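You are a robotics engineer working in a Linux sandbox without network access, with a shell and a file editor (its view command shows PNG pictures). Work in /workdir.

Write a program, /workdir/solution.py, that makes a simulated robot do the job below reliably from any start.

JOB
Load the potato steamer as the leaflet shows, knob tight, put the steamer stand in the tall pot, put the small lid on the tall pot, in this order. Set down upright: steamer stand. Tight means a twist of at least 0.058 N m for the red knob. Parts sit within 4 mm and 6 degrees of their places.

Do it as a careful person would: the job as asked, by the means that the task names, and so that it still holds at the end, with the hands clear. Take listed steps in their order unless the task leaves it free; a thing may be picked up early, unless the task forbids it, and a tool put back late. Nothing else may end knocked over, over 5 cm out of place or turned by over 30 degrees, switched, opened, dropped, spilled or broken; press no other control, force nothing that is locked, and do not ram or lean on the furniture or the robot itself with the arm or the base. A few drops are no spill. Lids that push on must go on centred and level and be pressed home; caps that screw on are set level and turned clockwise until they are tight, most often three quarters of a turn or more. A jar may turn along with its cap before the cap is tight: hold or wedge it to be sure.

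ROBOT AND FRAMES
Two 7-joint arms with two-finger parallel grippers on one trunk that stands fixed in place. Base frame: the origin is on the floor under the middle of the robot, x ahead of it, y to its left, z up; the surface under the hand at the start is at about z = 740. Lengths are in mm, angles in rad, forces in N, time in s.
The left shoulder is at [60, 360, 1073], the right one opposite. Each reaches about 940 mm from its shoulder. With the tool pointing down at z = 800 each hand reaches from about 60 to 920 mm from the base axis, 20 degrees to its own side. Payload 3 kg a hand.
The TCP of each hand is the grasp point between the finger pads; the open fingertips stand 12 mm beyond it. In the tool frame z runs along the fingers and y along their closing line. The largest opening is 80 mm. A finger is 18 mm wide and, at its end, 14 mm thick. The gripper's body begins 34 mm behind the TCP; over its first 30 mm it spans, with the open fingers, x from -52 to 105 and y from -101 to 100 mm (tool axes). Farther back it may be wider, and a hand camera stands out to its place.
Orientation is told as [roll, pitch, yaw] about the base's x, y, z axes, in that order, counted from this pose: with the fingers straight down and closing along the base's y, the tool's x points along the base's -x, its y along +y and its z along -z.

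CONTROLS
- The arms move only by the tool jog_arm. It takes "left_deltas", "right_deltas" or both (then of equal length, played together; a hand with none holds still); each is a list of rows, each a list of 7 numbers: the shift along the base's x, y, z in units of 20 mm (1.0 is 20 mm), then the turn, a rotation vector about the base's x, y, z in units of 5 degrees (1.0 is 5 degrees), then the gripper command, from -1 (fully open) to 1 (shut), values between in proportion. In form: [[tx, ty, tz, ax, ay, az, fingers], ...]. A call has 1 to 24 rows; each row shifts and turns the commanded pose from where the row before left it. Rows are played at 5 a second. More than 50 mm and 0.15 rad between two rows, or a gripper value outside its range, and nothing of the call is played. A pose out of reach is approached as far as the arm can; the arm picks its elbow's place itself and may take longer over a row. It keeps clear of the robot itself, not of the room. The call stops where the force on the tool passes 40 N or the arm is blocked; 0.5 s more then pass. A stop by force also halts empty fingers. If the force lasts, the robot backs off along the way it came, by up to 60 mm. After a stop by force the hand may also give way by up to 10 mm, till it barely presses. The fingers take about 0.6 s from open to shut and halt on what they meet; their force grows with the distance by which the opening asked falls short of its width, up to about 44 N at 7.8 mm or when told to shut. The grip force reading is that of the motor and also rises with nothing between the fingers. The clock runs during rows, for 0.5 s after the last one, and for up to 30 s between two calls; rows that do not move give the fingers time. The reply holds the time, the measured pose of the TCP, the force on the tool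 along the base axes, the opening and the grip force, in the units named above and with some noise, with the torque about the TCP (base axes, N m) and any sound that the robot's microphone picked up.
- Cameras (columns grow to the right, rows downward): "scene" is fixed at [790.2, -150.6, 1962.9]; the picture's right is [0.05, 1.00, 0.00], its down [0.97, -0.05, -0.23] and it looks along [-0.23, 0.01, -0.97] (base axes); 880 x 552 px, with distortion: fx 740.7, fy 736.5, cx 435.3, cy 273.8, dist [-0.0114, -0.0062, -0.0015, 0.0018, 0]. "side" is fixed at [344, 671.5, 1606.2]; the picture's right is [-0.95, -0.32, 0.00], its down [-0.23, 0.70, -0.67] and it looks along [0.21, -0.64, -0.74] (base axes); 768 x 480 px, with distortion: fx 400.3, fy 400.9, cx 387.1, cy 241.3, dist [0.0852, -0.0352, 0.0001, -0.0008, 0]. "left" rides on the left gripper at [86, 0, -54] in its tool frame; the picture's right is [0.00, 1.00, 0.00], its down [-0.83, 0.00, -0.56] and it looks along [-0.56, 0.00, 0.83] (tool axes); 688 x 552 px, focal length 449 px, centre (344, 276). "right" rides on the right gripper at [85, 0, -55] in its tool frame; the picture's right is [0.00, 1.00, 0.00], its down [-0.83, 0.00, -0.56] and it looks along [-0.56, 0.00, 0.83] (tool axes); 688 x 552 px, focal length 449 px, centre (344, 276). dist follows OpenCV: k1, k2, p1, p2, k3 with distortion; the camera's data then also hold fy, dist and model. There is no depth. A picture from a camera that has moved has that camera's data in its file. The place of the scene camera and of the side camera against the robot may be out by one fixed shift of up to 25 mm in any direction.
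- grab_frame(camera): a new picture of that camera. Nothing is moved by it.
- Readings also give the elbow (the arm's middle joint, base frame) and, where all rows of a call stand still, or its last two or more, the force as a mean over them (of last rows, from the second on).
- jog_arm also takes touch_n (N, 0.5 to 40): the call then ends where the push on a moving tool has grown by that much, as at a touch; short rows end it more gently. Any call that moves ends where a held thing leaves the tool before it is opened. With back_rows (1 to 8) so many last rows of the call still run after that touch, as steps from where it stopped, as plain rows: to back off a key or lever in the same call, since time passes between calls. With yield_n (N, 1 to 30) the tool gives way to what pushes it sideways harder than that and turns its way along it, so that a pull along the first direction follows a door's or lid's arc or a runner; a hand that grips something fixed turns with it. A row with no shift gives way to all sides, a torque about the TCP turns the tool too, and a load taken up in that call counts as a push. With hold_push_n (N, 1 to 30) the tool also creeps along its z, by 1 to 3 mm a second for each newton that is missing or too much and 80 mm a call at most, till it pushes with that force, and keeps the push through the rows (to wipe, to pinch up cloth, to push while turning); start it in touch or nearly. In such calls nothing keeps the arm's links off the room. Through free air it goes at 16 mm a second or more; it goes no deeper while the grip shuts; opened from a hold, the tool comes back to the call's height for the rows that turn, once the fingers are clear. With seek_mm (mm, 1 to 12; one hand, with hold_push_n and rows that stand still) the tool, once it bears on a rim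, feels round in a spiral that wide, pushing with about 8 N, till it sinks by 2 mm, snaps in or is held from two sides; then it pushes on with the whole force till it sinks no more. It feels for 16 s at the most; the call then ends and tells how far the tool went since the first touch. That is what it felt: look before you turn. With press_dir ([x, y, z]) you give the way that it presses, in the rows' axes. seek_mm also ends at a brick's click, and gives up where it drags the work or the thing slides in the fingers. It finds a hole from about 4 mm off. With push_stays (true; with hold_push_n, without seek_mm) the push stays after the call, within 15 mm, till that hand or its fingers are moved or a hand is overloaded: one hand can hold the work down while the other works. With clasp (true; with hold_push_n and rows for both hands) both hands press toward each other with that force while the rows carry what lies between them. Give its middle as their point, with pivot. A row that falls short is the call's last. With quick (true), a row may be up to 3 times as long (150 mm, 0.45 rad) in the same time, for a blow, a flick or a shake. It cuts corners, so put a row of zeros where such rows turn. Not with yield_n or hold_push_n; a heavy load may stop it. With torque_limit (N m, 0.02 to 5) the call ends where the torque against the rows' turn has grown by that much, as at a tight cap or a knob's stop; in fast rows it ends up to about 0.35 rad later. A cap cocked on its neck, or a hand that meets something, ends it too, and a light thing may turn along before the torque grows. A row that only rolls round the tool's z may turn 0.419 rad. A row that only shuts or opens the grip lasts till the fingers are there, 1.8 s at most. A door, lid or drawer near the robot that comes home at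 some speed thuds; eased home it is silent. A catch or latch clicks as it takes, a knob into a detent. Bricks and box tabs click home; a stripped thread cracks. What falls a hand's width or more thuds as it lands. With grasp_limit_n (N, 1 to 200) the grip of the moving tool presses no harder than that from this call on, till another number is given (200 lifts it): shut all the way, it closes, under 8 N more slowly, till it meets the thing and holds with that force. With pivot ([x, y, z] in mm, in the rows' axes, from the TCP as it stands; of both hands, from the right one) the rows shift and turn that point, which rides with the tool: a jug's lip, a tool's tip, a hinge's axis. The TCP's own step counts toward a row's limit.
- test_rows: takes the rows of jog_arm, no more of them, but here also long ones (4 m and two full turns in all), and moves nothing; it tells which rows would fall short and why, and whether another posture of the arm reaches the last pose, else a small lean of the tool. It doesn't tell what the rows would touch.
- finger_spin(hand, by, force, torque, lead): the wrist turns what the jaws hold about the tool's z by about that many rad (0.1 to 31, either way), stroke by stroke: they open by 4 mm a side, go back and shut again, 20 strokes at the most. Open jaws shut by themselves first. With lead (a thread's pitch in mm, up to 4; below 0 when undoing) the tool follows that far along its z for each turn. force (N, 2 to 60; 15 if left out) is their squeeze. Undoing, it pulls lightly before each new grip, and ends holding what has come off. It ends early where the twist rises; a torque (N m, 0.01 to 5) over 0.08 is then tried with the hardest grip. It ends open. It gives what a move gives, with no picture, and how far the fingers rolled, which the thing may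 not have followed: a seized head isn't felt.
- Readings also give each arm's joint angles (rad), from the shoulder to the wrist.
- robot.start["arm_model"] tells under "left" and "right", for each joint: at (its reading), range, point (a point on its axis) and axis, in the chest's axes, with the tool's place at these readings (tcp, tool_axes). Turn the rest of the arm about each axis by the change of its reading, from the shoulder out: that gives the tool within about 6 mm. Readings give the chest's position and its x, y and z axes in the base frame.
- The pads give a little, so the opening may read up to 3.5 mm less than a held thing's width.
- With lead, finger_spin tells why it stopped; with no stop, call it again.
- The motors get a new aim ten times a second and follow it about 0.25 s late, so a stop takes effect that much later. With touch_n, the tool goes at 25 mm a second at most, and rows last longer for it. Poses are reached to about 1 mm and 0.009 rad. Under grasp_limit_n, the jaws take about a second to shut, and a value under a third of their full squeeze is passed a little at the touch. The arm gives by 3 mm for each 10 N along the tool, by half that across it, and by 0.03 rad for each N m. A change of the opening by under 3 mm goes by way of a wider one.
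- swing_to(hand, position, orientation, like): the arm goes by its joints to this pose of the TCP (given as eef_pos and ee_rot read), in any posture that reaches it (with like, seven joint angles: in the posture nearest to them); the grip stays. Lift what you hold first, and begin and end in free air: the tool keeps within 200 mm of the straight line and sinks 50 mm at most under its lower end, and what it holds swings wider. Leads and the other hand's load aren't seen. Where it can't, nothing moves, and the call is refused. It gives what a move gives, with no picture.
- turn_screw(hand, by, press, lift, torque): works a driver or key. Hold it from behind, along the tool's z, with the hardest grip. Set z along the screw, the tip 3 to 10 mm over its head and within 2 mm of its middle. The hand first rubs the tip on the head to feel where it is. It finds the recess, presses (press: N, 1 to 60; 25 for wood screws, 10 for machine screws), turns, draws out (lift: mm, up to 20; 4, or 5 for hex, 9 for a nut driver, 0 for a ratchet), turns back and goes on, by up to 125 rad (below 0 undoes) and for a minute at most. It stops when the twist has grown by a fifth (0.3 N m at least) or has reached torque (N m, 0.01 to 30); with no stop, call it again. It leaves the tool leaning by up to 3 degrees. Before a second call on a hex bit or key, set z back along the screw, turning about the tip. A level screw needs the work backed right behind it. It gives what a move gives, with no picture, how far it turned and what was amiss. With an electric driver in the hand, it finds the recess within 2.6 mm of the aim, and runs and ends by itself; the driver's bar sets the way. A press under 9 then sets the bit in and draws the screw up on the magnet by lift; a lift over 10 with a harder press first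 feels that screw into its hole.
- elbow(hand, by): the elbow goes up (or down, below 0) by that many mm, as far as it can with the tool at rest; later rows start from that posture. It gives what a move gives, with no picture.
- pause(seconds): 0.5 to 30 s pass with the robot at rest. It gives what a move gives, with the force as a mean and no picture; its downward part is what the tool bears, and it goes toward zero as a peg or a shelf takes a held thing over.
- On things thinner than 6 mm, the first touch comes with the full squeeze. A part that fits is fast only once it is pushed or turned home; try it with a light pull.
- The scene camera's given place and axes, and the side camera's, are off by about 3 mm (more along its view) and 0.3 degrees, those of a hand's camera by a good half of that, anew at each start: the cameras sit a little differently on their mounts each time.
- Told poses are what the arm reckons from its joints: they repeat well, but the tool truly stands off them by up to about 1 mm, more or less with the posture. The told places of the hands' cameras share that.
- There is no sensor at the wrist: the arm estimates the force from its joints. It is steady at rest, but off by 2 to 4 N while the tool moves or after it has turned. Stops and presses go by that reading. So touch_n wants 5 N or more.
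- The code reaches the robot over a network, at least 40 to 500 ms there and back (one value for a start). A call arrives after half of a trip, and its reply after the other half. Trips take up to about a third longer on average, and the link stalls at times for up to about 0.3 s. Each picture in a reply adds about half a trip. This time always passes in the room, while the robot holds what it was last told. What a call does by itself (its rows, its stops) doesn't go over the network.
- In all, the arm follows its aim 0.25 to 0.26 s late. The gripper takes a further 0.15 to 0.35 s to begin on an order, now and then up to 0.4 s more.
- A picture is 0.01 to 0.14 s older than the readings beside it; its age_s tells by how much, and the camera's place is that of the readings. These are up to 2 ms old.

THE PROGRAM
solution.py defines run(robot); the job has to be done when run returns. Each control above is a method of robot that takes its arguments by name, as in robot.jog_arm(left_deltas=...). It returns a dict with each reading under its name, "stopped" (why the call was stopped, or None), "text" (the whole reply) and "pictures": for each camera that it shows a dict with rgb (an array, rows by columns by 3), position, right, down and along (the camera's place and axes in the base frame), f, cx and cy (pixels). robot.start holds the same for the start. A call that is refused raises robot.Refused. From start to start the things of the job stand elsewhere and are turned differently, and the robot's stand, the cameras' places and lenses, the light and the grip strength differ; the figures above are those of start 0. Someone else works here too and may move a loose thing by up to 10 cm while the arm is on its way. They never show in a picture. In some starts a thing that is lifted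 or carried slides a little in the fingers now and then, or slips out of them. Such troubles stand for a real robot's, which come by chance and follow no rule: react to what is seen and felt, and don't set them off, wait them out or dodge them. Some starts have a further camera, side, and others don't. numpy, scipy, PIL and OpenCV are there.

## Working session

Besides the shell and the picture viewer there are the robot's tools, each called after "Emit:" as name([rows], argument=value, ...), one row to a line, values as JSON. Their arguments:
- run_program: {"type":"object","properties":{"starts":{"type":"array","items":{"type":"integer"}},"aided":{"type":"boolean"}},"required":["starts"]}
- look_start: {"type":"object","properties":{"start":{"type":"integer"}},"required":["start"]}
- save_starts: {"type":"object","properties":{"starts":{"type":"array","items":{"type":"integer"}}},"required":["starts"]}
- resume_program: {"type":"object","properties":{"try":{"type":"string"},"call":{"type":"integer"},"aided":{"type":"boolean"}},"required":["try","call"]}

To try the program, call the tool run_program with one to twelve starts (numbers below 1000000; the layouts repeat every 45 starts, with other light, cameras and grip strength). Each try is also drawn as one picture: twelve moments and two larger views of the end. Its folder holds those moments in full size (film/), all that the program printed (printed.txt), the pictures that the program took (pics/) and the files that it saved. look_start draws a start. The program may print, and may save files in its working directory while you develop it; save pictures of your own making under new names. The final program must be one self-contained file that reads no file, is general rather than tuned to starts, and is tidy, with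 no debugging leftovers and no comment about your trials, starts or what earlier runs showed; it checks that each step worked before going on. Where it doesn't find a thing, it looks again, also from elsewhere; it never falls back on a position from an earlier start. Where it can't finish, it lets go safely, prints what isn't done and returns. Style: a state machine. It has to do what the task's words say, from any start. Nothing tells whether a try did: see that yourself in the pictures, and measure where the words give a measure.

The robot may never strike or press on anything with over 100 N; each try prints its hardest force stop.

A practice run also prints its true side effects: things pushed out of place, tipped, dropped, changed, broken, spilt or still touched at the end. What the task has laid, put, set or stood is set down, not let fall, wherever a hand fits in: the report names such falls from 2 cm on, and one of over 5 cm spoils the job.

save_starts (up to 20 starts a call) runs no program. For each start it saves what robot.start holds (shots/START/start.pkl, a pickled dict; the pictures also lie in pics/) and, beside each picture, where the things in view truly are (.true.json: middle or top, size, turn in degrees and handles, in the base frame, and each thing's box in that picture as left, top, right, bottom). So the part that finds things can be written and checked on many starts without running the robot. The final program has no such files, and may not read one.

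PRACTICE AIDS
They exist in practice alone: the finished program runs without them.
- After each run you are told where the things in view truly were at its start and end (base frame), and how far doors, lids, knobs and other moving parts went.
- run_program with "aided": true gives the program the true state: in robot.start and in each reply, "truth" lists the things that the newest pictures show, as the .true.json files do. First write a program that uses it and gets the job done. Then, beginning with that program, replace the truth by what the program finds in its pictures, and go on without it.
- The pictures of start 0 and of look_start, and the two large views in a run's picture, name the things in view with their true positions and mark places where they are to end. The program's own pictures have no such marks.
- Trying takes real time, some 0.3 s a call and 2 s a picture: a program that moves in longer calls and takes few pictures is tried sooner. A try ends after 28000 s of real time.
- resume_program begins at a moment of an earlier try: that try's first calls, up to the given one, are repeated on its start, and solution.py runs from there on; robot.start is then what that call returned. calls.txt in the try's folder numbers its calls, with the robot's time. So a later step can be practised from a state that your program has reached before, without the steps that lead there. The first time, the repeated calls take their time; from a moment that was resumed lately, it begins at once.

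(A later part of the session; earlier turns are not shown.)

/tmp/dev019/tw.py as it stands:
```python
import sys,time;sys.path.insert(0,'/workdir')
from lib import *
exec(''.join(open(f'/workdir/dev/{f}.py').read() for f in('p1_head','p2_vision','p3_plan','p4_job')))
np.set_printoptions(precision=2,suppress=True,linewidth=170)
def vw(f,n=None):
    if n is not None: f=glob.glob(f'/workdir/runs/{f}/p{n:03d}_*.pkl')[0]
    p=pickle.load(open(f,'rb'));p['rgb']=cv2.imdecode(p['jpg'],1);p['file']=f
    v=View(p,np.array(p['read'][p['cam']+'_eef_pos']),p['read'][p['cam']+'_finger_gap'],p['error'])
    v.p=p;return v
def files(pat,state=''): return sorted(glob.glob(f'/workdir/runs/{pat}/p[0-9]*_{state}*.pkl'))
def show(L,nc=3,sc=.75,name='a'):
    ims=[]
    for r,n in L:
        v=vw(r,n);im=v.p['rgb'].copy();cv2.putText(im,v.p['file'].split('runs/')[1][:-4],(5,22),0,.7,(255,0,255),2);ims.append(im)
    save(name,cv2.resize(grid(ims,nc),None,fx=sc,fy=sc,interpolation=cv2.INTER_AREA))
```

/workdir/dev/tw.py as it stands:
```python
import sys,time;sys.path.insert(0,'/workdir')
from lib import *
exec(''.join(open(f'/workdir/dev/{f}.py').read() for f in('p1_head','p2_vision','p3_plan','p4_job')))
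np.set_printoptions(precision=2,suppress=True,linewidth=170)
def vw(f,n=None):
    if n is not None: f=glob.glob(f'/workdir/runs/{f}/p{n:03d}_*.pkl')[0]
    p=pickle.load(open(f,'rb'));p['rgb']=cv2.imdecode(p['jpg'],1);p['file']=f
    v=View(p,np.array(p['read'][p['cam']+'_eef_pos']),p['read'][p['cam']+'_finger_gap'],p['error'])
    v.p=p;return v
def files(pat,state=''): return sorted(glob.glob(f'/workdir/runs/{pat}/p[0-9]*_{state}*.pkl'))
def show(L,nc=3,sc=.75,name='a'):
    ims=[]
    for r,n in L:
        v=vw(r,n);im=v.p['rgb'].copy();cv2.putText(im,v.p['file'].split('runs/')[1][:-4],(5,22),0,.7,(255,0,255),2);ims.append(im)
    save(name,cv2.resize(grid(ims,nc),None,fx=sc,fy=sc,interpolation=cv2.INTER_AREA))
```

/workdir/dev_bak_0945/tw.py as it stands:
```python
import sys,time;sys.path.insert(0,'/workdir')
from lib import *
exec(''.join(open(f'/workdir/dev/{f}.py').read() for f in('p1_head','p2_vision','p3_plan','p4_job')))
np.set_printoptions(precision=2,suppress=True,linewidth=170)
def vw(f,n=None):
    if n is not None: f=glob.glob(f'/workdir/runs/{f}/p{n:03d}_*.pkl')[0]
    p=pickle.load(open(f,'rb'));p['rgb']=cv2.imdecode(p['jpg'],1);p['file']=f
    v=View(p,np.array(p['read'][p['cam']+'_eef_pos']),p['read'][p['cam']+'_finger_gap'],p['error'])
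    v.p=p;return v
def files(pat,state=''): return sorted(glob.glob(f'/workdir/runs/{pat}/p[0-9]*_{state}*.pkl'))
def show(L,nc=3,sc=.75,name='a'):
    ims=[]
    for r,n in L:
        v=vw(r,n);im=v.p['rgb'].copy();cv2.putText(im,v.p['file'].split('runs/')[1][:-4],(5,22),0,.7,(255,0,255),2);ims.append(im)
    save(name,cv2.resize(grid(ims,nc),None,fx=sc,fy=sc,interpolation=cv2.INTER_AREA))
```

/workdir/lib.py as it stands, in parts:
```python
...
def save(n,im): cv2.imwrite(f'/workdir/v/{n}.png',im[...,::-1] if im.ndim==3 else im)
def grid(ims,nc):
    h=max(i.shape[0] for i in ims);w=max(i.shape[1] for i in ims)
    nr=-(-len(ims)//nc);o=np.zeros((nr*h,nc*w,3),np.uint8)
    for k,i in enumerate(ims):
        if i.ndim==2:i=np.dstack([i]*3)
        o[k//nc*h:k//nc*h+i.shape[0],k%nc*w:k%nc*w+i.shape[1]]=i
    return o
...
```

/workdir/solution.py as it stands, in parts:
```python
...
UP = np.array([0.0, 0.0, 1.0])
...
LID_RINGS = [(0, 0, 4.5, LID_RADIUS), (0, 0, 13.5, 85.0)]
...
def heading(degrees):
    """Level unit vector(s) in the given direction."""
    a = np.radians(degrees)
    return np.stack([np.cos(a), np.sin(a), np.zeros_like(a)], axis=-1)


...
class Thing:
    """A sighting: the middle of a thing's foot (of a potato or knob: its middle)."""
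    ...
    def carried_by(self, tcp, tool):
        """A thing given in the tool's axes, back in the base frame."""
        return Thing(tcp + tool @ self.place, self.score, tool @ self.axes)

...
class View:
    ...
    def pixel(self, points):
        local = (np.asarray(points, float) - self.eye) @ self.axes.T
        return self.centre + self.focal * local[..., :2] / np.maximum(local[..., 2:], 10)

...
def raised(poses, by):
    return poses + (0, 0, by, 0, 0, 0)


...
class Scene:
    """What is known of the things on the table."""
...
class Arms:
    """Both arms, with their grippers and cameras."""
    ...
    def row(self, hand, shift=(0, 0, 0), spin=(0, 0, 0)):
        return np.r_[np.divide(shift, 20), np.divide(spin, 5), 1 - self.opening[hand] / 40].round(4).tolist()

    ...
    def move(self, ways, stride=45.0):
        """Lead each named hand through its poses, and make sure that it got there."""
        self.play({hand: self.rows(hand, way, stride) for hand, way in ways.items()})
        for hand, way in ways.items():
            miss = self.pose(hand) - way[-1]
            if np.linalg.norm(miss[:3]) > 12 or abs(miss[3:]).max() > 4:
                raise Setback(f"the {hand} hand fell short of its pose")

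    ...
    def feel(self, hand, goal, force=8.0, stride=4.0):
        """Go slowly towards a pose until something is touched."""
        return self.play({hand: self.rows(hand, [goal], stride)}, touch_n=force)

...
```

```bash
cd /workdir; sed -n 305,560p dev/p4_job.py; cat mk.sh; cat ed.py dev/ed.py 2>/dev/null
```

```text
            options += [(stand, 0) for stand in bare if stand.seen_twice or not options]
        if options:
            scene.stand, tiers = max(options, key=lambda option: option[0].score)
            if tiers != scene.tiers:
                scene.empty_cups = list(CUP_ANGLES) if tiers > scene.tiers else []
                scene.tiers = tiers
        return bool(options)

    def behind_stand(self, thing):
        """Whether the line of sight to a sighting passes through the plates on the stand."""
        stand, sight = self.scene.stand, thing.eye - thing.place
        heights = [stand.place[2] + tier_foot(tier + 1) + CUP_SEAT for tier in range(self.scene.tiers)]
        crossings = [thing.place + sight * (z - thing.place[2]) / sight[2] for z in heights]
        return any(apart(point, stand.place) < PLATE_RADIUS for point in crossings)

    def calibrate(self):
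        """Looks at the stand from opposite sides tell how each camera is turned on its mount."""
        looks = []
        for hand, yaw in (("right", 0), ("left", -135), ("left", 45)):
            self.use(hand)
            view = self.look_at(self.scene.stand.place, 340, yaw)
            self.confirm_stand(view)
            looks.append((HANDS.index(hand), view, view.pixel(self.scene.stand.place)))
        errors = np.array([self.arms.camera_error[hand] for hand in HANDS])

        def misfit(x):
            errors[:, 3:5] = x[2:].reshape(2, 2)
            misses = []
            for index, view, pixel in looks:
                view.correct(errors[index])
                misses.append(view.on_level(pixel, TABLE_Z)[:2] - x[:2])
            return np.r_[np.ravel(misses), x[2:] / 10]

        fit = least_squares(misfit, np.r_[self.scene.stand.place[:2], np.zeros(4)])
        if abs(misfit(fit.x)).max() > 1.5:
            raise Setback("the stand moved between the looks")
        self.arms.camera_error = dict(zip(HANDS, errors))
        self.scene.stand.place = at_height(fit.x, TABLE_Z)
        self.calibrated = True
        return self.next_step()

    def inspect_stand(self):
        """Look down on the stand, and see whether anything on it has to be set right."""
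        scene = self.scene
        self.use(self.hand)
        top = scene.stand.place + max(tier_foot(scene.tiers) + PLATE_DISC, 0) * UP
        view = self.look_at(top, TRAVEL_Z + 95 - top[2])
        scene.stand = first_of(find_stand(view, scene.stand.place, 30, scene.tiers, 0.55), "stand")
        if scene.knob_set and not self.knob_tight and not knob_on_rod(view, scene.stand):
            scene.knob_set = False
            raise Setback("the knob is not on the rod")
        cups = dict(zip(CUP_ANGLES, read_cups(view, scene.stand, scene.tiers) if scene.tiers else []))
        expected, scene.empty_cups = scene.empty_cups, [angle for angle, (_, potato) in cups.items() if not potato]
        on_plate = find_potatoes(view, top + POTATO_MIDDLE * UP, PLATE_RADIUS) if scene.empty_cups else []
        for potato in on_plate:
            off = {angle: apart(potato.place, seat) for angle, (seat, _) in cups.items()}
            if min(off.values()) > CUP_RADIUS / 2 and self.may_touch_up("loose potato"):
                self.stray = min(scene.empty_cups, key=off.get), potato
                return State.CENTRE_POTATO
        if len(scene.empty_cups) > len(expected):
            raise Setback("a potato is not in its cup")
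        askew = TURN_TOLERANCE < abs(self.plate_twist()) < 25
        if askew and not scene.empty_cups and not scene.knob_set and self.may_touch_up("plate"):
            return State.ALIGN_PLATE
        for angle, (seat, potato) in cups.items():
            if potato and apart(potato.place, seat) > CUP_TOLERANCE and self.may_touch_up("potato"):
                self.stray = angle, potato
                return State.CENTRE_POTATO
        return self.next_step()

    def next_step(self):
        """What the leaflet asks for next."""
        scene = self.scene
        if overreach(scene.stand.place) > 0 and scene.knob_set == self.knob_tight:
            if self.may_touch_up("reach", 1 if self.potatoes_left() else MOST_SETBACKS):
                return State.DRAW_STAND
        if self.better_knob_place():
            return State.FREE_KNOB
        if scene.empty_cups:
            return State.TAKE_POTATO
        if scene.tiers < TIERS:
            return State.TAKE_PLATE
        if scene.knob_set:
            return State.TAKE_STAND if self.knob_tight else State.TIGHTEN_KNOB
        if not scene.knob:
            raise Setback("the knob is not to be seen")
        return State.INSPECT_KNOB if self.knob_moved else State.TAKE_KNOB

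    def handle_spot(self, stand_place):
        """Where the stand can be lifted: by its knob, or else by the free end of its rod."""
        scene = self.scene
        if self.knob_tight:
            return self.rod_spot(stand_place, -3)
        floor = stand_place[2] + tier_foot(scene.tiers + 1) + 1.5
        return Spot(stand_place + (ROD_TOP - 15) * UP, 3, ROD_OPENING, scene.posts(scene.stand), floor=floor)

    def draw_stand(self):
        """Once there is room, lift a stand that is too far off just clear of the table, and set it down nearer."""
        def plan_for(stand):
            return self.plan_transfer(self.handle_spot(stand.place), self.handle_spot(goal), ROD_TILTS, period=1000)

        scene, place = self.scene, self.scene.stand.place
        self.use("left" if place[1] > 0 else "right")
        view = self.look_at(place - (90, 0, 0), 380, 0)
        view.hide(drum(place, PLATE_RADIUS, (0, tier_foot(scene.tiers + 1) - BOSS_TOP)))
        covered = covered_ground(view, place, 200, self.wood[self.hand])
        goal = plan_nearer_place(place, scene.posts(scene.stand), covered)
        if overreach(goal) > (0 if self.potatoes_left() else overreach(place)) - 5:
            return self.next_step()
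        width = KNOB_WIDTH if self.knob_tight else ROD_WIDTH
        self.take(scene.stand, "stand", plan_for, partial(find_stand, tiers=scene.tiers), 80, width, SOFT_FORCE)
        self.arms.let_go(self.hand, width + 5)
        self.arms.grip(self.hand, width)
        self.arms.move({self.hand: [raised(self.plan.take, 8), raised(self.plan.leave, 8)]}, 2)
        self.arms.feel(self.hand, raised(self.plan.leave, -2), 10, 2)
        self.let_go()
        if self.lowest_plate:
            self.lowest_plate.place = self.lowest_plate.place + goal - scene.stand.place
        scene.stand.place = goal
        return State.INSPECT_STAND

    # ------------------------------------------------------------------ plates

    def hub_spot(self, tier):
        stand = self.scene.stand
        return Spot(stand.place + (tier_foot(tier) + HUB_GRIP) * UP, 0, PLATE_OPENING, self.scene.posts(stand))

    def plate_twist(self):
        """How far the top plate has to turn to stand like the lowest one."""
        stand, lowest = self.scene.stand, self.lowest_plate
        return wrap(lowest.yaw - stand.yaw, 120) if lowest and apart(lowest.place, stand.place) < 8 else 0.0

    def plan_plate(self, plate):
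        """The hand leans far over, so that the rod can pass it; the cups end over those below."""
        scene = self.scene
        source = Spot(plate.place + HUB_GRIP * plate.axes[:, 2], 0, PLATE_OPENING, scene.posts(plate))
        twist = wrap((scene.stand.yaw if scene.tiers else FIRST_CUP_YAW) - plate.yaw, 120)
        return self.plan_transfer(source, self.hub_spot(scene.tiers + 1), PLATE_TILTS, twist=twist, period=120)

    def take_plate(self):
        scene = self.scene
        scene.plates.sort(key=lambda plate: self.plan_plate(plate).cost + apart(plate.place, scene.stand.place) / 100)
        plate = first_of(scene.plates, "plate")
        self.take(plate, "plate", self.plan_plate, partial(find_plates, least=0.4), 140, HUB_WIDTH)
        self.held.place[1] -= (self.held.place + HUB_GRIP * self.held.axes[:, 2])[1]
        scene.plates = [other for other in scene.plates if other is not plate]
        if plate.slant < 2:
            self.free_places += map(Thing, plate.place + KNOB_MIDDLE * UP + 18 * heading(plate.yaw + CUP_ANGLES))
        return State.THREAD_PLATE

    def measure_held_plate(self, view):
        """Note how the plate lies in the fingers, which it may have slid or swung in."""
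        fits = []
        for swing, slide in product((0, -5, 5), (0, -4)):
            slid = replace(self.held, place=self.held.place + slide * self.held.axes[:, 2])
            guess = slid.carried_by(view.tcp, view.tool @ turn("y", swing))
            fits.append(fit_rings(view, PLATE_RINGS + HUB_RINGS, guess, 10, 10, (14, 7, 4, 2)))
        plate = max(fits, key=lambda fit: fit.score)
        if plate.score < 0.2:
            raise Setback("the plate does not show in the fingers as it should")
        self.held = plate.seen_from(view.tcp, view.tool)
        view.hide(drum(plate.place, PLATE_RADIUS + 1, [PLATE_DISC], plate.axes))

    def thread_plate(self):
        scene, arms, hand = self.scene, self.arms, self.hand
        for _ in range(3):
            lookout = pose_at(at_height(scene.stand.place, 1130), 12, self.plan.leave[5], CAMERA_PLACE)
            arms.travel(hand, within_reach(hand, lookout), PLATE_CARRY_Z)
            view = arms.look(hand)
            self.measure_held_plate(view)
            self.confirm_stand(view)
            yaw = self.held.carried_by(UP, tool_axes(self.plan.leave)).yaw
            if scene.tiers:
                yaw += wrap(scene.stand.yaw + self.plate_twist() - yaw, 120)
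            foot = tier_foot(scene.tiers + 1)
            seated = self.held.pose_to_be(scene.stand.place + foot * UP, yaw, self.plan.leave[5])
            short = max(scene.stand.place[2] + ROD_TOP - ROD_ROOM - seated[2], -2)
            arms.move({hand: [raised(seated, ROD_TOP - foot + 50), raised(seated, ROD_TOP - foot + 12)]})
            arms.move({hand: [raised(seated, ROD_TOP - foot + 5)]})
            arms.feel(hand, raised(seated, short), stride=5)
            if arms.pose(hand)[2] < seated[2] + max(short, 0) + 3:
                self.let_go()
                if scene.tiers == 1:
                    self.lowest_plate = replace(scene.stand)
                scene.tiers += 1
                scene.empty_cups = list(CUP_ANGLES)
                return State.INSPECT_STAND
            arms.move({hand: [at_z(arms.pose(hand), TRAVEL_Z)]}, 10)
        raise Setback("the plate does not go down the rod")

    def align_plate(self):
        seats = [self.cup_spot(angle).point for angle in CUP_ANGLES]
        potatoes = [(x, y, 13, z + 12, 0) for x, y, z in seats]
        hub = replace(self.hub_spot(self.scene.tiers), opening=HUB_WIDTH + 8, rims=potatoes)
        return self.nudge(self.plan_transfer(hub, hub, PLATE_TILTS, twist=self.plate_twist(), period=1000), HUB_WIDTH)

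    # ---------------------------------------------------------------- potatoes

    def cup_spot(self, angle):
        """The potato is let go a little over its seat, so that the fingertips stay off the plate."""
        scene = self.scene
        foot = scene.stand.place + tier_foot(scene.tiers) * UP
        seat = foot + (CUP_SEAT + 0.5) * UP + CUP_CIRCLE * heading(scene.stand.yaw + angle)
        return Spot(seat, POTATO_DEPTH, POTATO_OPENING, scene.posts(), floor=foot[2] + PLATE_DISC + 1)

    def potato_spot(self, potato, tiers=None):
        return Spot(potato.place, POTATO_DEPTH, POTATO_OPENING, self.scene.posts(potato, tiers=tiers), potato.rims)

    def plan_potato(self, potato, planner):
        return cheapest(planner(self.potato_spot(potato), self.cup_spot(angle), POTATO_TILTS)
                        for angle in self.scene.empty_cups)

    def take_potato(self):
        """Those that a tall stack would make hard to reach go first."""
        def ease_later(potato):
            spot = self.potato_spot(potato, TIERS)
            return -min(spot.costs(hand, tilt, YAWS).min() for hand, tilt in product(HANDS, POTATO_TILTS))

        scene = self.scene
        potatoes = sorted(scene.potatoes[:self.potatoes_left()], key=ease_later)
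        easiest = first_of(potatoes[::-1], "potato")
        potato = next((one for one in potatoes if self.plan_potato(one, self.plan_transfer).cost < AWKWARD), easiest)
        plan_for = partial(self.plan_potato, planner=self.plan_tight_grip)
        find = self.on_ground(partial(find_potatoes, least=0.45), POTATO_MIDDLE)
        self.take(potato, "potato", plan_for, find, 70, 2 * POTATO_RADIUS, POTATO_FORCE)
        scene.potatoes = [other for other in scene.potatoes if other is not potato]
        return State.SEAT_POTATO

    def seat_potato(self):
        scene, leave = self.scene, self.plan.leave
        angle = min(scene.empty_cups, key=lambda angle: apart(self.cup_spot(angle).point, leave))
        lookout = pose_at(at_height(leave, max(TRAVEL_Z, leave[2] + 120)), max(leave[4], 0), leave[5])
        self.arms.travel(self.hand, within_reach(self.hand, lookout))
        view = self.arms.look(self.hand)
        view.hide(drum(view.tcp, 19, (-10, 20), view.tool))
        self.confirm_stand(view)
        pose = self.cup_spot(angle).pose(*leave[4:])
        self.arms.move({self.hand: [at_z(pose, TRAVEL_Z - 10), raised(pose, 30)]})
        if self.lower(pose, 12, 0) > 5:
            raise Setback("the potato met something over its cup")
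        self.let_go()
        scene.empty_cups.remove(angle)
        return State.INSPECT_STAND

    def centre_potato(self):
        angle, potato = self.stray
        cup = self.cup_spot(angle)
        source = replace(cup, point=at_height(potato.place, max(potato.place[2], cup.point[2])))
        return self.nudge(self.plan_transfer(source, cup, POTATO_TILTS, period=1000), 2 * POTATO_RADIUS)

    # -------------------------------------------------------------------- knob

    def knob_spot(self, knob, tiers=None):
        return Spot(knob.place, KNOB_DEPTH, KNOB_OPENING, self.scene.posts(knob, tiers=tiers), knob.rims)

    def rod_spot(self, stand_place, height):
cd /workdir; cat dev/p1_head.py dev/p2_vision.py dev/p3_plan.py dev/p4_job.py "$@" > solution.py; python3 -m py_compile solution.py && wc -l solution.py
import sys
def sub(f,*pairs):
    p='/workdir/dev/'+f;s=open(p).read()
    for a,b in zip(pairs[::2],pairs[1::2]):
        if s.count(a)!=1: print('!!!! count',s.count(a),repr(a[:70]));continue
        s=s.replace(a,b)
    open(p,'w').write(s)
def between(f,a,b,new):
    p='/workdir/dev/'+f;s=open(p).read();i=s.index(a);j=s.index(b,i+1)
    open(p,'w').write(s[:i]+new+s[j:])
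```

```bash
cd /workdir; cat > dev/t61.py <<'E'
import glob,re,numpy as np
for f in sorted(glob.glob('runs/0[2-4]*/log.txt')):
    L=open(f).read().split('\n')
    idx=[i for i,l in enumerate(L) if '== SET_LID' in l]
    if not idx: continue
    i=idx[0]
    def pose(l): return np.array(re.search(r'\[(.*?)\]',l).group(1).split(),float)
    def F(l): return eval(re.search(r'F (\[.*?\])',l).group(1))
    g=[l for l in L[i-4:i] if ' grip r' in l]
    fe=[l for l in L[i:i+10] if ' feel r' in l]
    if not g or not fe: continue
    j=[k for k in range(i,len(L)) if '== INSPECT_LID' in L[k]]
    if not j: continue
    fl=[l for l in L[j[0]:j[0]+8] if 'find_lid' in l]; tr=[l for l in L[j[0]:j[0]+8] if 'truth' in l]
    fp=[l for l in L[i:i+8] if 'find_pot ' in l]
    t=re.findall(r"\('(?:lid|pot)'.*?\)",tr[0]) if tr else ''
    a,b=pose(g[0]),pose(fe[0])
    near=pose(fl[0]); m=re.search(r'array\(\[(.*?)\]\), (.*?), np.float64\(.*?\), np.float64\((.*?)\)',fl[0])
    print(f[5:-8],len(idx),'tilt %.0f dyaw %.0f'%(b[4],b[5]-a[5]),'left %.1f'%(b[2]-a[2]-162),'gz %.1f'%a[2],F(fe[0]),m and (np.array(eval(m.group(1)))-near).round(1),m and m.group(3),t)
E
python dev/t61.py | tail -70
```

```text
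025_start20 1 tilt -0 dyaw 0 left -1.3 gz 800.7 [-1.4, 0.1, -3.1] [-0.3  0.5  0. ] 0.5 ["('pot', 615.0, -398.0, 824.0, -7.0, 0)", "('lid', 614.0, -397.0, 932.0, -89.0, 0)"]
026_start136 1 tilt 10 dyaw 0 left -1.4 gz 800.2 [-0.3, 0.1, -2.6] [0.3 0.5 0. ] 0.4 ["('pot', 568.0, -365.0, 824.0, -98.0, 0)", "('lid', 568.0, -364.0, 932.0, -90.0, 0)"]
026_start185 1 tilt -10 dyaw 50 left -1.6 gz 801.5 [-1.8, -0.1, 5.4] [ 0.4  0.2 -0.2] 0.7 ["('pot', 689.0, -404.0, 824.0, 161.0, 0)", "('lid', 689.0, -405.0, 932.0, -40.0, 0)"]
026_start231 1 tilt 10 dyaw -0 left 6.0 gz 801.1 [0.2, -0.6, -2.5] [ 0.6  0.1 -0.8] 0.2 ["('pot', 560.0, -435.0, 824.0, 97.0, 0)", "('lid', 560.0, -434.0, 932.0, 9.0, 0)"]
026_start279 1 tilt 10 dyaw 0 left -1.5 gz 799.0 [-0.1, 0.7, -3.0] [ 0.7 -0.1 -0.8] 0.1 ["('pot', 451.0, -390.0, 824.0, -97.0, 0)", "('lid', 451.0, -390.0, 932.0, -90.0, 0)"]
026_start325 1 tilt -0 dyaw 0 left -1.8 gz 802.0 [-0.5, -0.4, -2.5] [0.1 0.5 0.7] 0.9 ["('pot', 658.0, -415.0, 824.0, -62.0, 0)", "('lid', 657.0, -415.0, 932.0, -90.0, 0)"]
026_start381 1 tilt 10 dyaw -0 left -1.5 gz 799.6 [1.2, 0.6, -3.5] [ 0.8  0.  -0.4] 0.3 ["('pot', 507.0, -426.0, 824.0, 72.0, 0)", "('lid', 508.0, -426.0, 932.0, -90.0, 0)"]
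026_start427 1 tilt -0 dyaw 0 left -1.4 gz 800.8 [-0.9, -0.4, -0.6] [-0.6  0.  -0.3] 0.5 ["('pot', 698.0, -458.0, 824.0, 42.0, 0)", "('lid', 696.0, -459.0, 932.0, -90.0, 0)"]
026_start473 1 tilt -0 dyaw 0 left -1.1 gz 801.1 [0.1, -1.1, -1.9] [-0.3 -0.3  0.8] 0.5 ["('pot', 589.0, -419.0, 824.0, 177.0, 0)", "('lid', 588.0, -419.0, 932.0, -89.0, 0)"]
026_start519 1 tilt 10 dyaw 0 left -1.7 gz 800.7 [-0.1, 0.3, -2.7] [ 0.4  0.7 -0.6] 0.2 ["('pot', 520.0, -435.0, 824.0, -178.0, 0)", "('lid', 521.0, -435.0, 932.0, -90.0, 0)"]
026_start565 1 tilt -10 dyaw 60 left -1.5 gz 800.9 [0.0, -0.1, 0.4] [-0.7  0.6 -0.3] 0.3 ["('pot', 673.0, -398.0, 824.0, 61.0, 0)", "('lid', 672.0, -400.0, 932.0, -30.0, 0)"]
026_start611 1 tilt -0 dyaw -0 left -1.5 gz 799.3 [0.8, -0.2, 2.2] [-0.6 -0.1 -0.7] 0.2 ["('pot', 633.0, -347.0, 824.0, -89.0, 0)", "('lid', 631.0, -347.0, 932.0, -90.0, 0)"]
026_start658 1 tilt 10 dyaw 0 left 2.1 gz 799.5 [-1.2, 0.8, -3.4] [ 0.1  0.4 -0.2] 0.2 ["('pot', 571.0, -407.0, 824.0, 120.0, 0)", "('lid', 571.0, -407.0, 932.0, -90.0, 0)"]
029_start1244 1 tilt -10 dyaw 0 left -1.7 gz 802.7 [0.1, 0.2, -3.5] [-1.2  0.1  0.4] 0.7 ["('pot', 685.0, -493.0, 824.0, -82.0, 0)", "('lid', 685.0, -494.0, 932.0, -90.0, 0)"]
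034_start1626 1 tilt 10 dyaw 0 left -1.4 gz 800.7 [0.4, -0.3, -2.1] [ 0.2  0.3 -0.2] 0.3 ["('pot', 560.0, -434.0, 824.0, 97.0, 0)", "('lid', 560.0, -434.0, 932.0, 9.0, 0)"]
034_start1726 1 tilt 0 dyaw 0 left -1.3 gz 801.0 [0.6, -1.5, -1.5] [-0.4 -0.9 -0.6] 0.5 ["('pot', 618.0, -474.0, 824.0, 169.0, 0)", "('lid', 617.0, -474.0, 932.0, -90.0, 0)"]
034_start1772 1 tilt -0 dyaw -0 left -1.3 gz 799.6 [0.4, -0.9, -4.0] [ 0.4  1.3 -0.6] 0.1 ["('pot', 592.0, -470.0, 824.0, 3.0, 0)", "('lid', 591.0, -469.0, 932.0, -88.0, 0)"]
034_start1910 1 tilt -0 dyaw 0 left -1.5 gz 799.5 [0.5, -1.2, -2.2] [-0.3 -0.1 -0.3] 0.4 ["('pot', 608.0, -395.0, 824.0, -7.0, 0)", "('lid', 606.0, -395.0, 932.0, -89.0, 0)"]
034_start1956 1 tilt 10 dyaw 0 left -1.4 gz 801.5 [-0.5, -2.2, -4.1] [1.  0.1 0.6] 0.0 ["('pot', 507.0, -426.0, 824.0, 72.0, 0)", "('lid', 507.0, -426.0, 932.0, -90.0, 0)"]
034_start2002 1 tilt -0 dyaw -0 left -1.5 gz 800.1 [-2.8, 1.8, 2.9] [-0.1  0.5  0.1] 0.5 ["('pot', 698.0, -458.0, 824.0, 42.0, 0)", "('lid', 697.0, -457.0, 932.0, -90.0, 0)"]
034_start2049 1 tilt 10 dyaw 1 left 1.5 gz 800.1 [-0.3, -1.2, -1.8] [ 0.8  0.2 -0.2] 0.2 ["('pot', 520.0, -435.0, 824.0, -178.0, 0)", "('lid', 521.0, -434.0, 932.0, -89.0, 0)"]
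043_start40 1 tilt -10 dyaw 80 left -1.4 gz 799.9 [0.6, 0.6, -2.5] [-1.4 -0.7 -0.4] 0.2 ["('pot', 531.0, -416.0, 824.0, -172.0, 0)", "('lid', 531.0, -417.0, 932.0, 37.0, 0)"]
043_start41 3 tilt -20 dyaw 0 left -100.7 gz 801.5 [-0.5, 0.2, -2.6] [ 1.1  2.7 -1.1] 0.3 ["('pot', 768.0, -410.0, 824.0, 70.0, 0)", "('lid', 768.0, -410.0, 932.0, -90.0, 0)"]
043_start86 1 tilt -20 dyaw -60 left -1.4 gz 800.8 [-0.6, 1.6, -1.2] [ 0.2 -2.5 -1. ] 0.6 ["('pot', 768.0, -410.0, 824.0, 70.0, 0)", "('lid', 768.0, -410.0, 932.0, -150.0, 0)"]
044_start131 4 tilt -32 dyaw -41 left 3.1 gz 800.7 [-1.0, 0.1, -3.6] [0.4 0.8 3.1] 2.7 ["('pot', 768.0, -410.0, 824.0, 70.0, 0)", "('lid', 767.0, -405.0, 937.0, -130.0, 3)"]
044_start176 4 tilt -32 dyaw -20 left 3.4 gz 800.0 [-0.5, -0.9, -4.0] [ 3.4 -2.  -0.4] 0.6 ["('pot', 857.0, -441.0, 824.0, 70.0, 0)", "('lid', 854.0, -437.0, 937.0, -110.0, 3)"]
044_start85 1 tilt -10 dyaw 80 left -1.5 gz 802.0 [-0.1, -0.5, -2.7] [-1.6  1.3  0. ] 0.4 ["('pot', 531.0, -416.0, 824.0, -172.0, 0)", "('lid', 530.0, -416.0, 932.0, 36.0, 0)"]
```

```bash
cd /workdir; cp solution.py final_v2.py; mkdir -p bak046; cp dev/p[1-4]*.py bak046/; cat > dev/x1.py <<'E'

np.set_printoptions(precision=1, suppress=True, linewidth=200)
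def run(robot):
    A = Arms(robot, Scene()); h = "right"; A.opening[h] = 0.0
    def truth(tag):
        T = robot.grab_frame(camera="scene")["truth"]
        d = {t["name"].split()[-1]: t for t in T}
        print("   ", tag, "tcp", A.pose(h), [(k, d[k]["centre"], d[k]["tilt"]) for k in ("lid", "pot") if k in d], A.readings["right_wrist_force"])
    home = A.pose(h); truth("home")
    for off in [(0, 0), (2, 2), (-5, -5), (-2, -2), (-7, 1), (3, -6), (5, 3)]:
        p = home + np.r_[off, 0, 0, 0, 0]
        A.move({h: [p]}); A.feel(h, raised(p, -25)); print(off, "left", A.pose(h)[2] - home[2] + 20); truth("touch")
        t = A.readings["t"]
        r = robot.jog_arm(right_deltas=[A.row(h)] * 3, hold_push_n=8, seek_mm=7, press_dir=[0, 0, -1]); A.readings.update(r)
        print("   ", round(r["t"] - t, 1), r["stopped"], [l for l in r["text"].split("\n") if not l.startswith(("left_", "right_", "chest", "t:"))]); truth("seek")
        A.move({h: [raised(A.pose(h), 20)]}, 5)
    A.move({h: [home]})
E
sh mk.sh dev/x1.py
```

```text
1852 solution.py
```

Emit:
resume_program(try="046_start4595", call=461, aided=true)

```text
start 4595: the program ran to its end; ended at 1151 s after 43 calls; force stops 0; side effects: steam pot was pushed out of place; steam lid is still touched; picture: runs/047_start4595/film.png
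truly, at the start (base frame, mm): steamer stand middle [695.0, 60.0, 819.0], turned -90.0 degrees; steaming plate middle [594.0, 424.0, 765.0], turned -89.0 degrees; scrubbed potato middle [517.0, 41.0, 754.0], turned -16.0 degrees; scrubbed potato middle [653.0, -135.0, 758.0], turned 109.0 degrees; scrubbed potato middle [563.0, -163.0, 758.0], turned -177.0 degrees; steaming plate middle [597.0, 254.0, 765.0], turned -89.0 degrees; scrubbed potato middle [670.0, -74.0, 758.0], turned -3.0 degrees; scrubbed potato middle [528.0, 132.0, 754.0], turned 3.0 degrees; scrubbed potato middle [575.0, 25.0, 754.0], turned 79.0 degrees; steaming plate middle [761.0, 387.0, 765.0], turned -178.0 degrees; scrubbed potato middle [793.0, 100.0, 754.0], turned 125.0 degrees; scrubbed potato middle [856.0, 75.0, 754.0], turned 75.0 degrees; scrubbed potato middle [503.0, -171.0, 754.0], turned 86.0 degrees; red knob middle [728.0, 150.0, 753.0], turned -102.0 degrees; tall pot middle [689.0, -404.0, 824.0], turned 161.0 degrees; small lid middle [820.0, -140.0, 771.0], turned -90.0 degrees
truly, at the end (base frame, mm): steamer stand middle [690.0, -399.0, 823.0], turned -127.0 degrees; steaming plate middle [691.0, -399.0, 869.0], turned -69.0 degrees; scrubbed potato middle [730.0, -385.0, 864.0], turned 9.0 degrees; scrubbed potato middle [659.0, -374.0, 864.0], turned 149.0 degrees; scrubbed potato middle [683.0, -441.0, 864.0], turned 42.0 degrees; steaming plate middle [691.0, -399.0, 785.0], turned -69.0 degrees; scrubbed potato middle [656.0, -374.0, 822.0], turned -52.0 degrees; scrubbed potato middle [687.0, -443.0, 822.0], turned -102.0 degrees; scrubbed potato middle [733.0, -385.0, 781.0], turned 70.0 degrees; steaming plate middle [691.0, -399.0, 827.0], turned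 -69.0 degrees; scrubbed potato middle [684.0, -443.0, 781.0], turned 116.0 degrees; scrubbed potato middle [659.0, -374.0, 780.0], turned 75.0 degrees; scrubbed potato middle [729.0, -383.0, 822.0], turned 50.0 degrees; red knob middle [690.0, -399.0, 903.0], turned -174.0 degrees; tall pot middle [691.0, -399.0, 824.0], turned 115.0 degrees; small lid middle [690.0, -402.0, 954.0], turned -41.0 degrees
ut the tool's z of: [3.665, -2.269]", 'the right tool went since the first touch: [0.0, 5.2, -7.4]', 'stopped in row 3 (right hand): it sank and bears again, or is held from two sides; the commanded pose is now the measured one']
    seek tcp [ 685.5 -403.1  961.    -0.1  -10.2   71.2] [('lid', [686.0, -402.0, 932.0], 0), ('pot', [686.0, -404.0, 824.0], 0)] [0.3, -0.7, -2.8]
(-2, -2) left -2.0
    touch tcp [ 688.2 -405.1  960.8    0.    -9.9   70.1] [('lid', [688.0, -404.0, 932.0], 0), ('pot', [686.0, -404.0, 824.0], 0)] [1.5, 0.5, -1.2]
    18.0 None ["right joints allow a turn about the tool's z of: [3.665, -2.269]", 'the right tool went since the first touch: [-5.0, 1.8, -0.5]']
    seek tcp [ 683.1 -403.5  960.2    0.    -9.8   69.7] [('lid', [683.0, -402.0, 932.0], 0), ('pot', [683.0, -404.0, 824.0], 0)] [-1.1, -4.9, 6.7]
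(-7, 1) left -2.599999999999909
    touch tcp [ 682.7 -403.4  960.2    0.   -10.4   70.1] [('lid', [683.0, -402.0, 932.0], 0), ('pot', [683.0, -404.0, 824.0], 0)] [1.7, -0.5, -2.3]
    17.9 None ["right joints allow a turn about the tool's z of: [3.665, -2.967]", 'the right tool went since the first touch: [1.8, 6.3, -0.5]']
    seek tcp [ 685.  -397.2  959.9   -0.1   -9.9   70.1] [('lid', [685.0, -396.0, 932.0], 0), ('pot', [683.0, -396.0, 824.0], 0)] [-4.0, -1.3, 5.1]
(3, -6) left 4.600000000000023
    touch tcp [ 694.3 -409.9  967.4    0.   -10.3   70.2] [('lid', [694.0, -408.0, 940.0], 0), ('pot', [683.0, -396.0, 824.0], 0)] [-0.7, -1.2, 1.1]
    18.0 None ["right joints allow a turn about the tool's z of: [3.665, -2.793]", 'the right tool went since the first touch: [1.1, 6.0, 0.5]']
    seek tcp [ 694.9 -403.9  967.8    0.1   -9.7   70. ] [('lid', [695.0, -403.0, 940.0], 1), ('pot', [688.0, -397.0, 825.0], 1)] [-5.8, -3.4, 6.2]
(5, 3) left 4.5
    touch tcp [ 696.1 -400.3  967.3   -0.1  -10.1   70.6] [('lid', [696.0, -399.0, 939.0], 0), ('pot', [688.0, -397.0, 824.0], 0)] [-0.3, -0.5, -1.1]
    13.0 stopped in row 3 (right hand): it sank and bears again, or is held from two sides; the commanded pose is now the measured one ["right joints allow a turn about the tool's z of: [3.665, -2.269]", 'the right tool went since the first touch: [-4.7, -2.6, -7.1]', 'stopped in row 3 (right hand): it sank and bears again, or is held from two sides; the commanded pose is now the measured one']
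    seek tcp [ 690.1 -402.7  960.     0.3   -9.8   70.6] [('lid', [690.0, -401.0, 932.0], 0), ('pot', [691.0, -399.0, 824.0], 0)] [0.4, -0.3, -1.8]
```

```bash
cd /workdir; cut -c1-250 runs/047_start4595/printed.txt | sed 's/"right joints allow[^"]*", //' | head -16
```

```text
    home tcp [ 690.1 -403.3  982.8    0.1  -10.1   70.2] [('lid', [690.0, -402.0, 952.0], 0), ('pot', [689.0, -404.0, 824.0], 0)] [0.1, -2.6, -1.6]
(0, 0) left 2.900000000000091
    touch tcp [ 690.2 -403.9  965.7    0.1  -10.1   70.2] [('lid', [691.0, -402.0, 936.0], 3), ('pot', [689.0, -404.0, 824.0], 0)] [0.3, 0.0, -2.7]
    17.9 None ['the right tool went since the first touch: [-4.5, -5.5, -4.7]']
    seek tcp [ 685.6 -409.2  961.1    0.2   -9.9   70.5] [('lid', [686.0, -408.0, 932.0], 0), ('pot', [688.0, -407.0, 824.0], 0)] [5.9, -0.5, 2.0]
(2, 2) left 4.600000000000023
    touch tcp [ 692.3 -400.9  967.4   -0.3  -10.    70.3] [('lid', [693.0, -399.0, 938.0], 3), ('pot', [686.0, -407.0, 824.0], 0)] [-0.2, 0.2, -0.7]
    18.0 None ['the right tool went since the first touch: [4.6, -2.9, -1.7]']
    seek tcp [ 696.9 -404.3  965.1   -0.3  -10.3   69.3] [('lid', [698.0, -401.0, 937.0], 6), ('pot', [694.0, -407.0, 824.0], 0)] [3.9, 4.9, 3.2]
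(-5, -5) left 10.300000000000068
    touch tcp [ 684.8 -408.8  973.1    0.2  -10.2   70.1] [('lid', [686.0, -406.0, 944.0], 3), ('pot', [694.0, -407.0, 824.0], 0)] [-0.3, 1.3, -2.5]
    15.6 stopped in row 3 (right hand): it sank and bears again, or is held from two sides; the commanded pose is now the measured one ['the right tool went since the first touch: [0
    seek tcp [ 685.5 -403.1  961.    -0.1  -10.2   71.2] [('lid', [686.0, -402.0, 932.0], 0), ('pot', [686.0, -404.0, 824.0], 0)] [0.3, -0.7, -2.8]
(-2, -2) left -2.0
    touch tcp [ 688.2 -405.1  960.8    0.    -9.9   70.1] [('lid', [688.0, -404.0, 932.0], 0), ('pot', [686.0, -404.0, 824.0], 0)] [1.5, 0.5, -1.2]
    18.0 None ['the right tool went since the first touch: [-5.0, 1.8, -0.5]']
```

```bash
cd /workdir; cp final_v2.py solution.py; cat > dev/t62.py <<'E'
exec(open('/workdir/dev/tw.py').read())
fs=files('0[2-4]*','SET_LID'); print(len(fs))
ims=[]
for f in fs[::5][:6]:
    v=vw(f); h=Thing(*v.p['held'][:1],axes=v.p['held'][1]).carried_by(v.tcp,v.tool)
    im=np.clip(v.rgb*1.5,0,255).astype(np.uint8)
    for (x,y,z,r),c in zip(LID_RINGS+[(0,0,0,88)],[(0,255,0),(255,0,255),(0,255,255)]):
        for p in v.pixel(h.place+(r*heading(np.arange(0,360,4))+z*UP)@h.axes.T): cv2.circle(im,tuple(np.rint(p).astype(int)),1,c,-1)
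    ims.append(im); print(f,[(t['name'],t['centre'],t['tilt']) for t in v.p['truth'] if 'lid' in t['name'] or 'tall' in t['name']],h.place)
save('a',cv2.resize(grid(ims,3),None,fx=.9,fy=.9,interpolation=cv2.INTER_AREA))
E
python dev/t62.py
```

```text
56
/workdir/runs/025_start20/p087_SET_LID.pkl [('tall pot', [615.0, -398.0, 824.0], 0), ('small lid', [615.0, -397.0, 1033.0], 1)] [ 614.17 -396.5  1002.01]
/workdir/runs/026_start325/p083_SET_LID.pkl [('tall pot', [658.0, -415.0, 824.0], 0), ('small lid', [657.0, -415.0, 1030.0], 1)] [ 657.99 -414.96 1000.67]
/workdir/runs/026_start565/p080_SET_LID.pkl [('tall pot', [673.0, -398.0, 824.0], 0), ('small lid', [671.0, -397.0, 1032.0], 0)] [ 670.86 -398.97 1001.3 ]
/workdir/runs/028_start1183/p115_SET_LID.pkl [('tall pot', [525.0, -421.0, 824.0], 0), ('small lid', [525.0, -419.0, 1032.0], 1)] [ 524.25 -418.82 1000.84]
/workdir/runs/032_start1402/p164_SET_LID.pkl [('tall pot', [641.0, -457.0, 824.0], 0), ('small lid', [638.0, -456.0, 1030.0], 2)] [ 638.2  -456.59 1002.04]
/workdir/runs/034_start1726/p073_SET_LID.pkl [('tall pot', [618.0, -474.0, 824.0], 0), ('small lid', [617.0, -474.0, 1032.0], 0)] [ 618.7  -475.28 1001.71]
```

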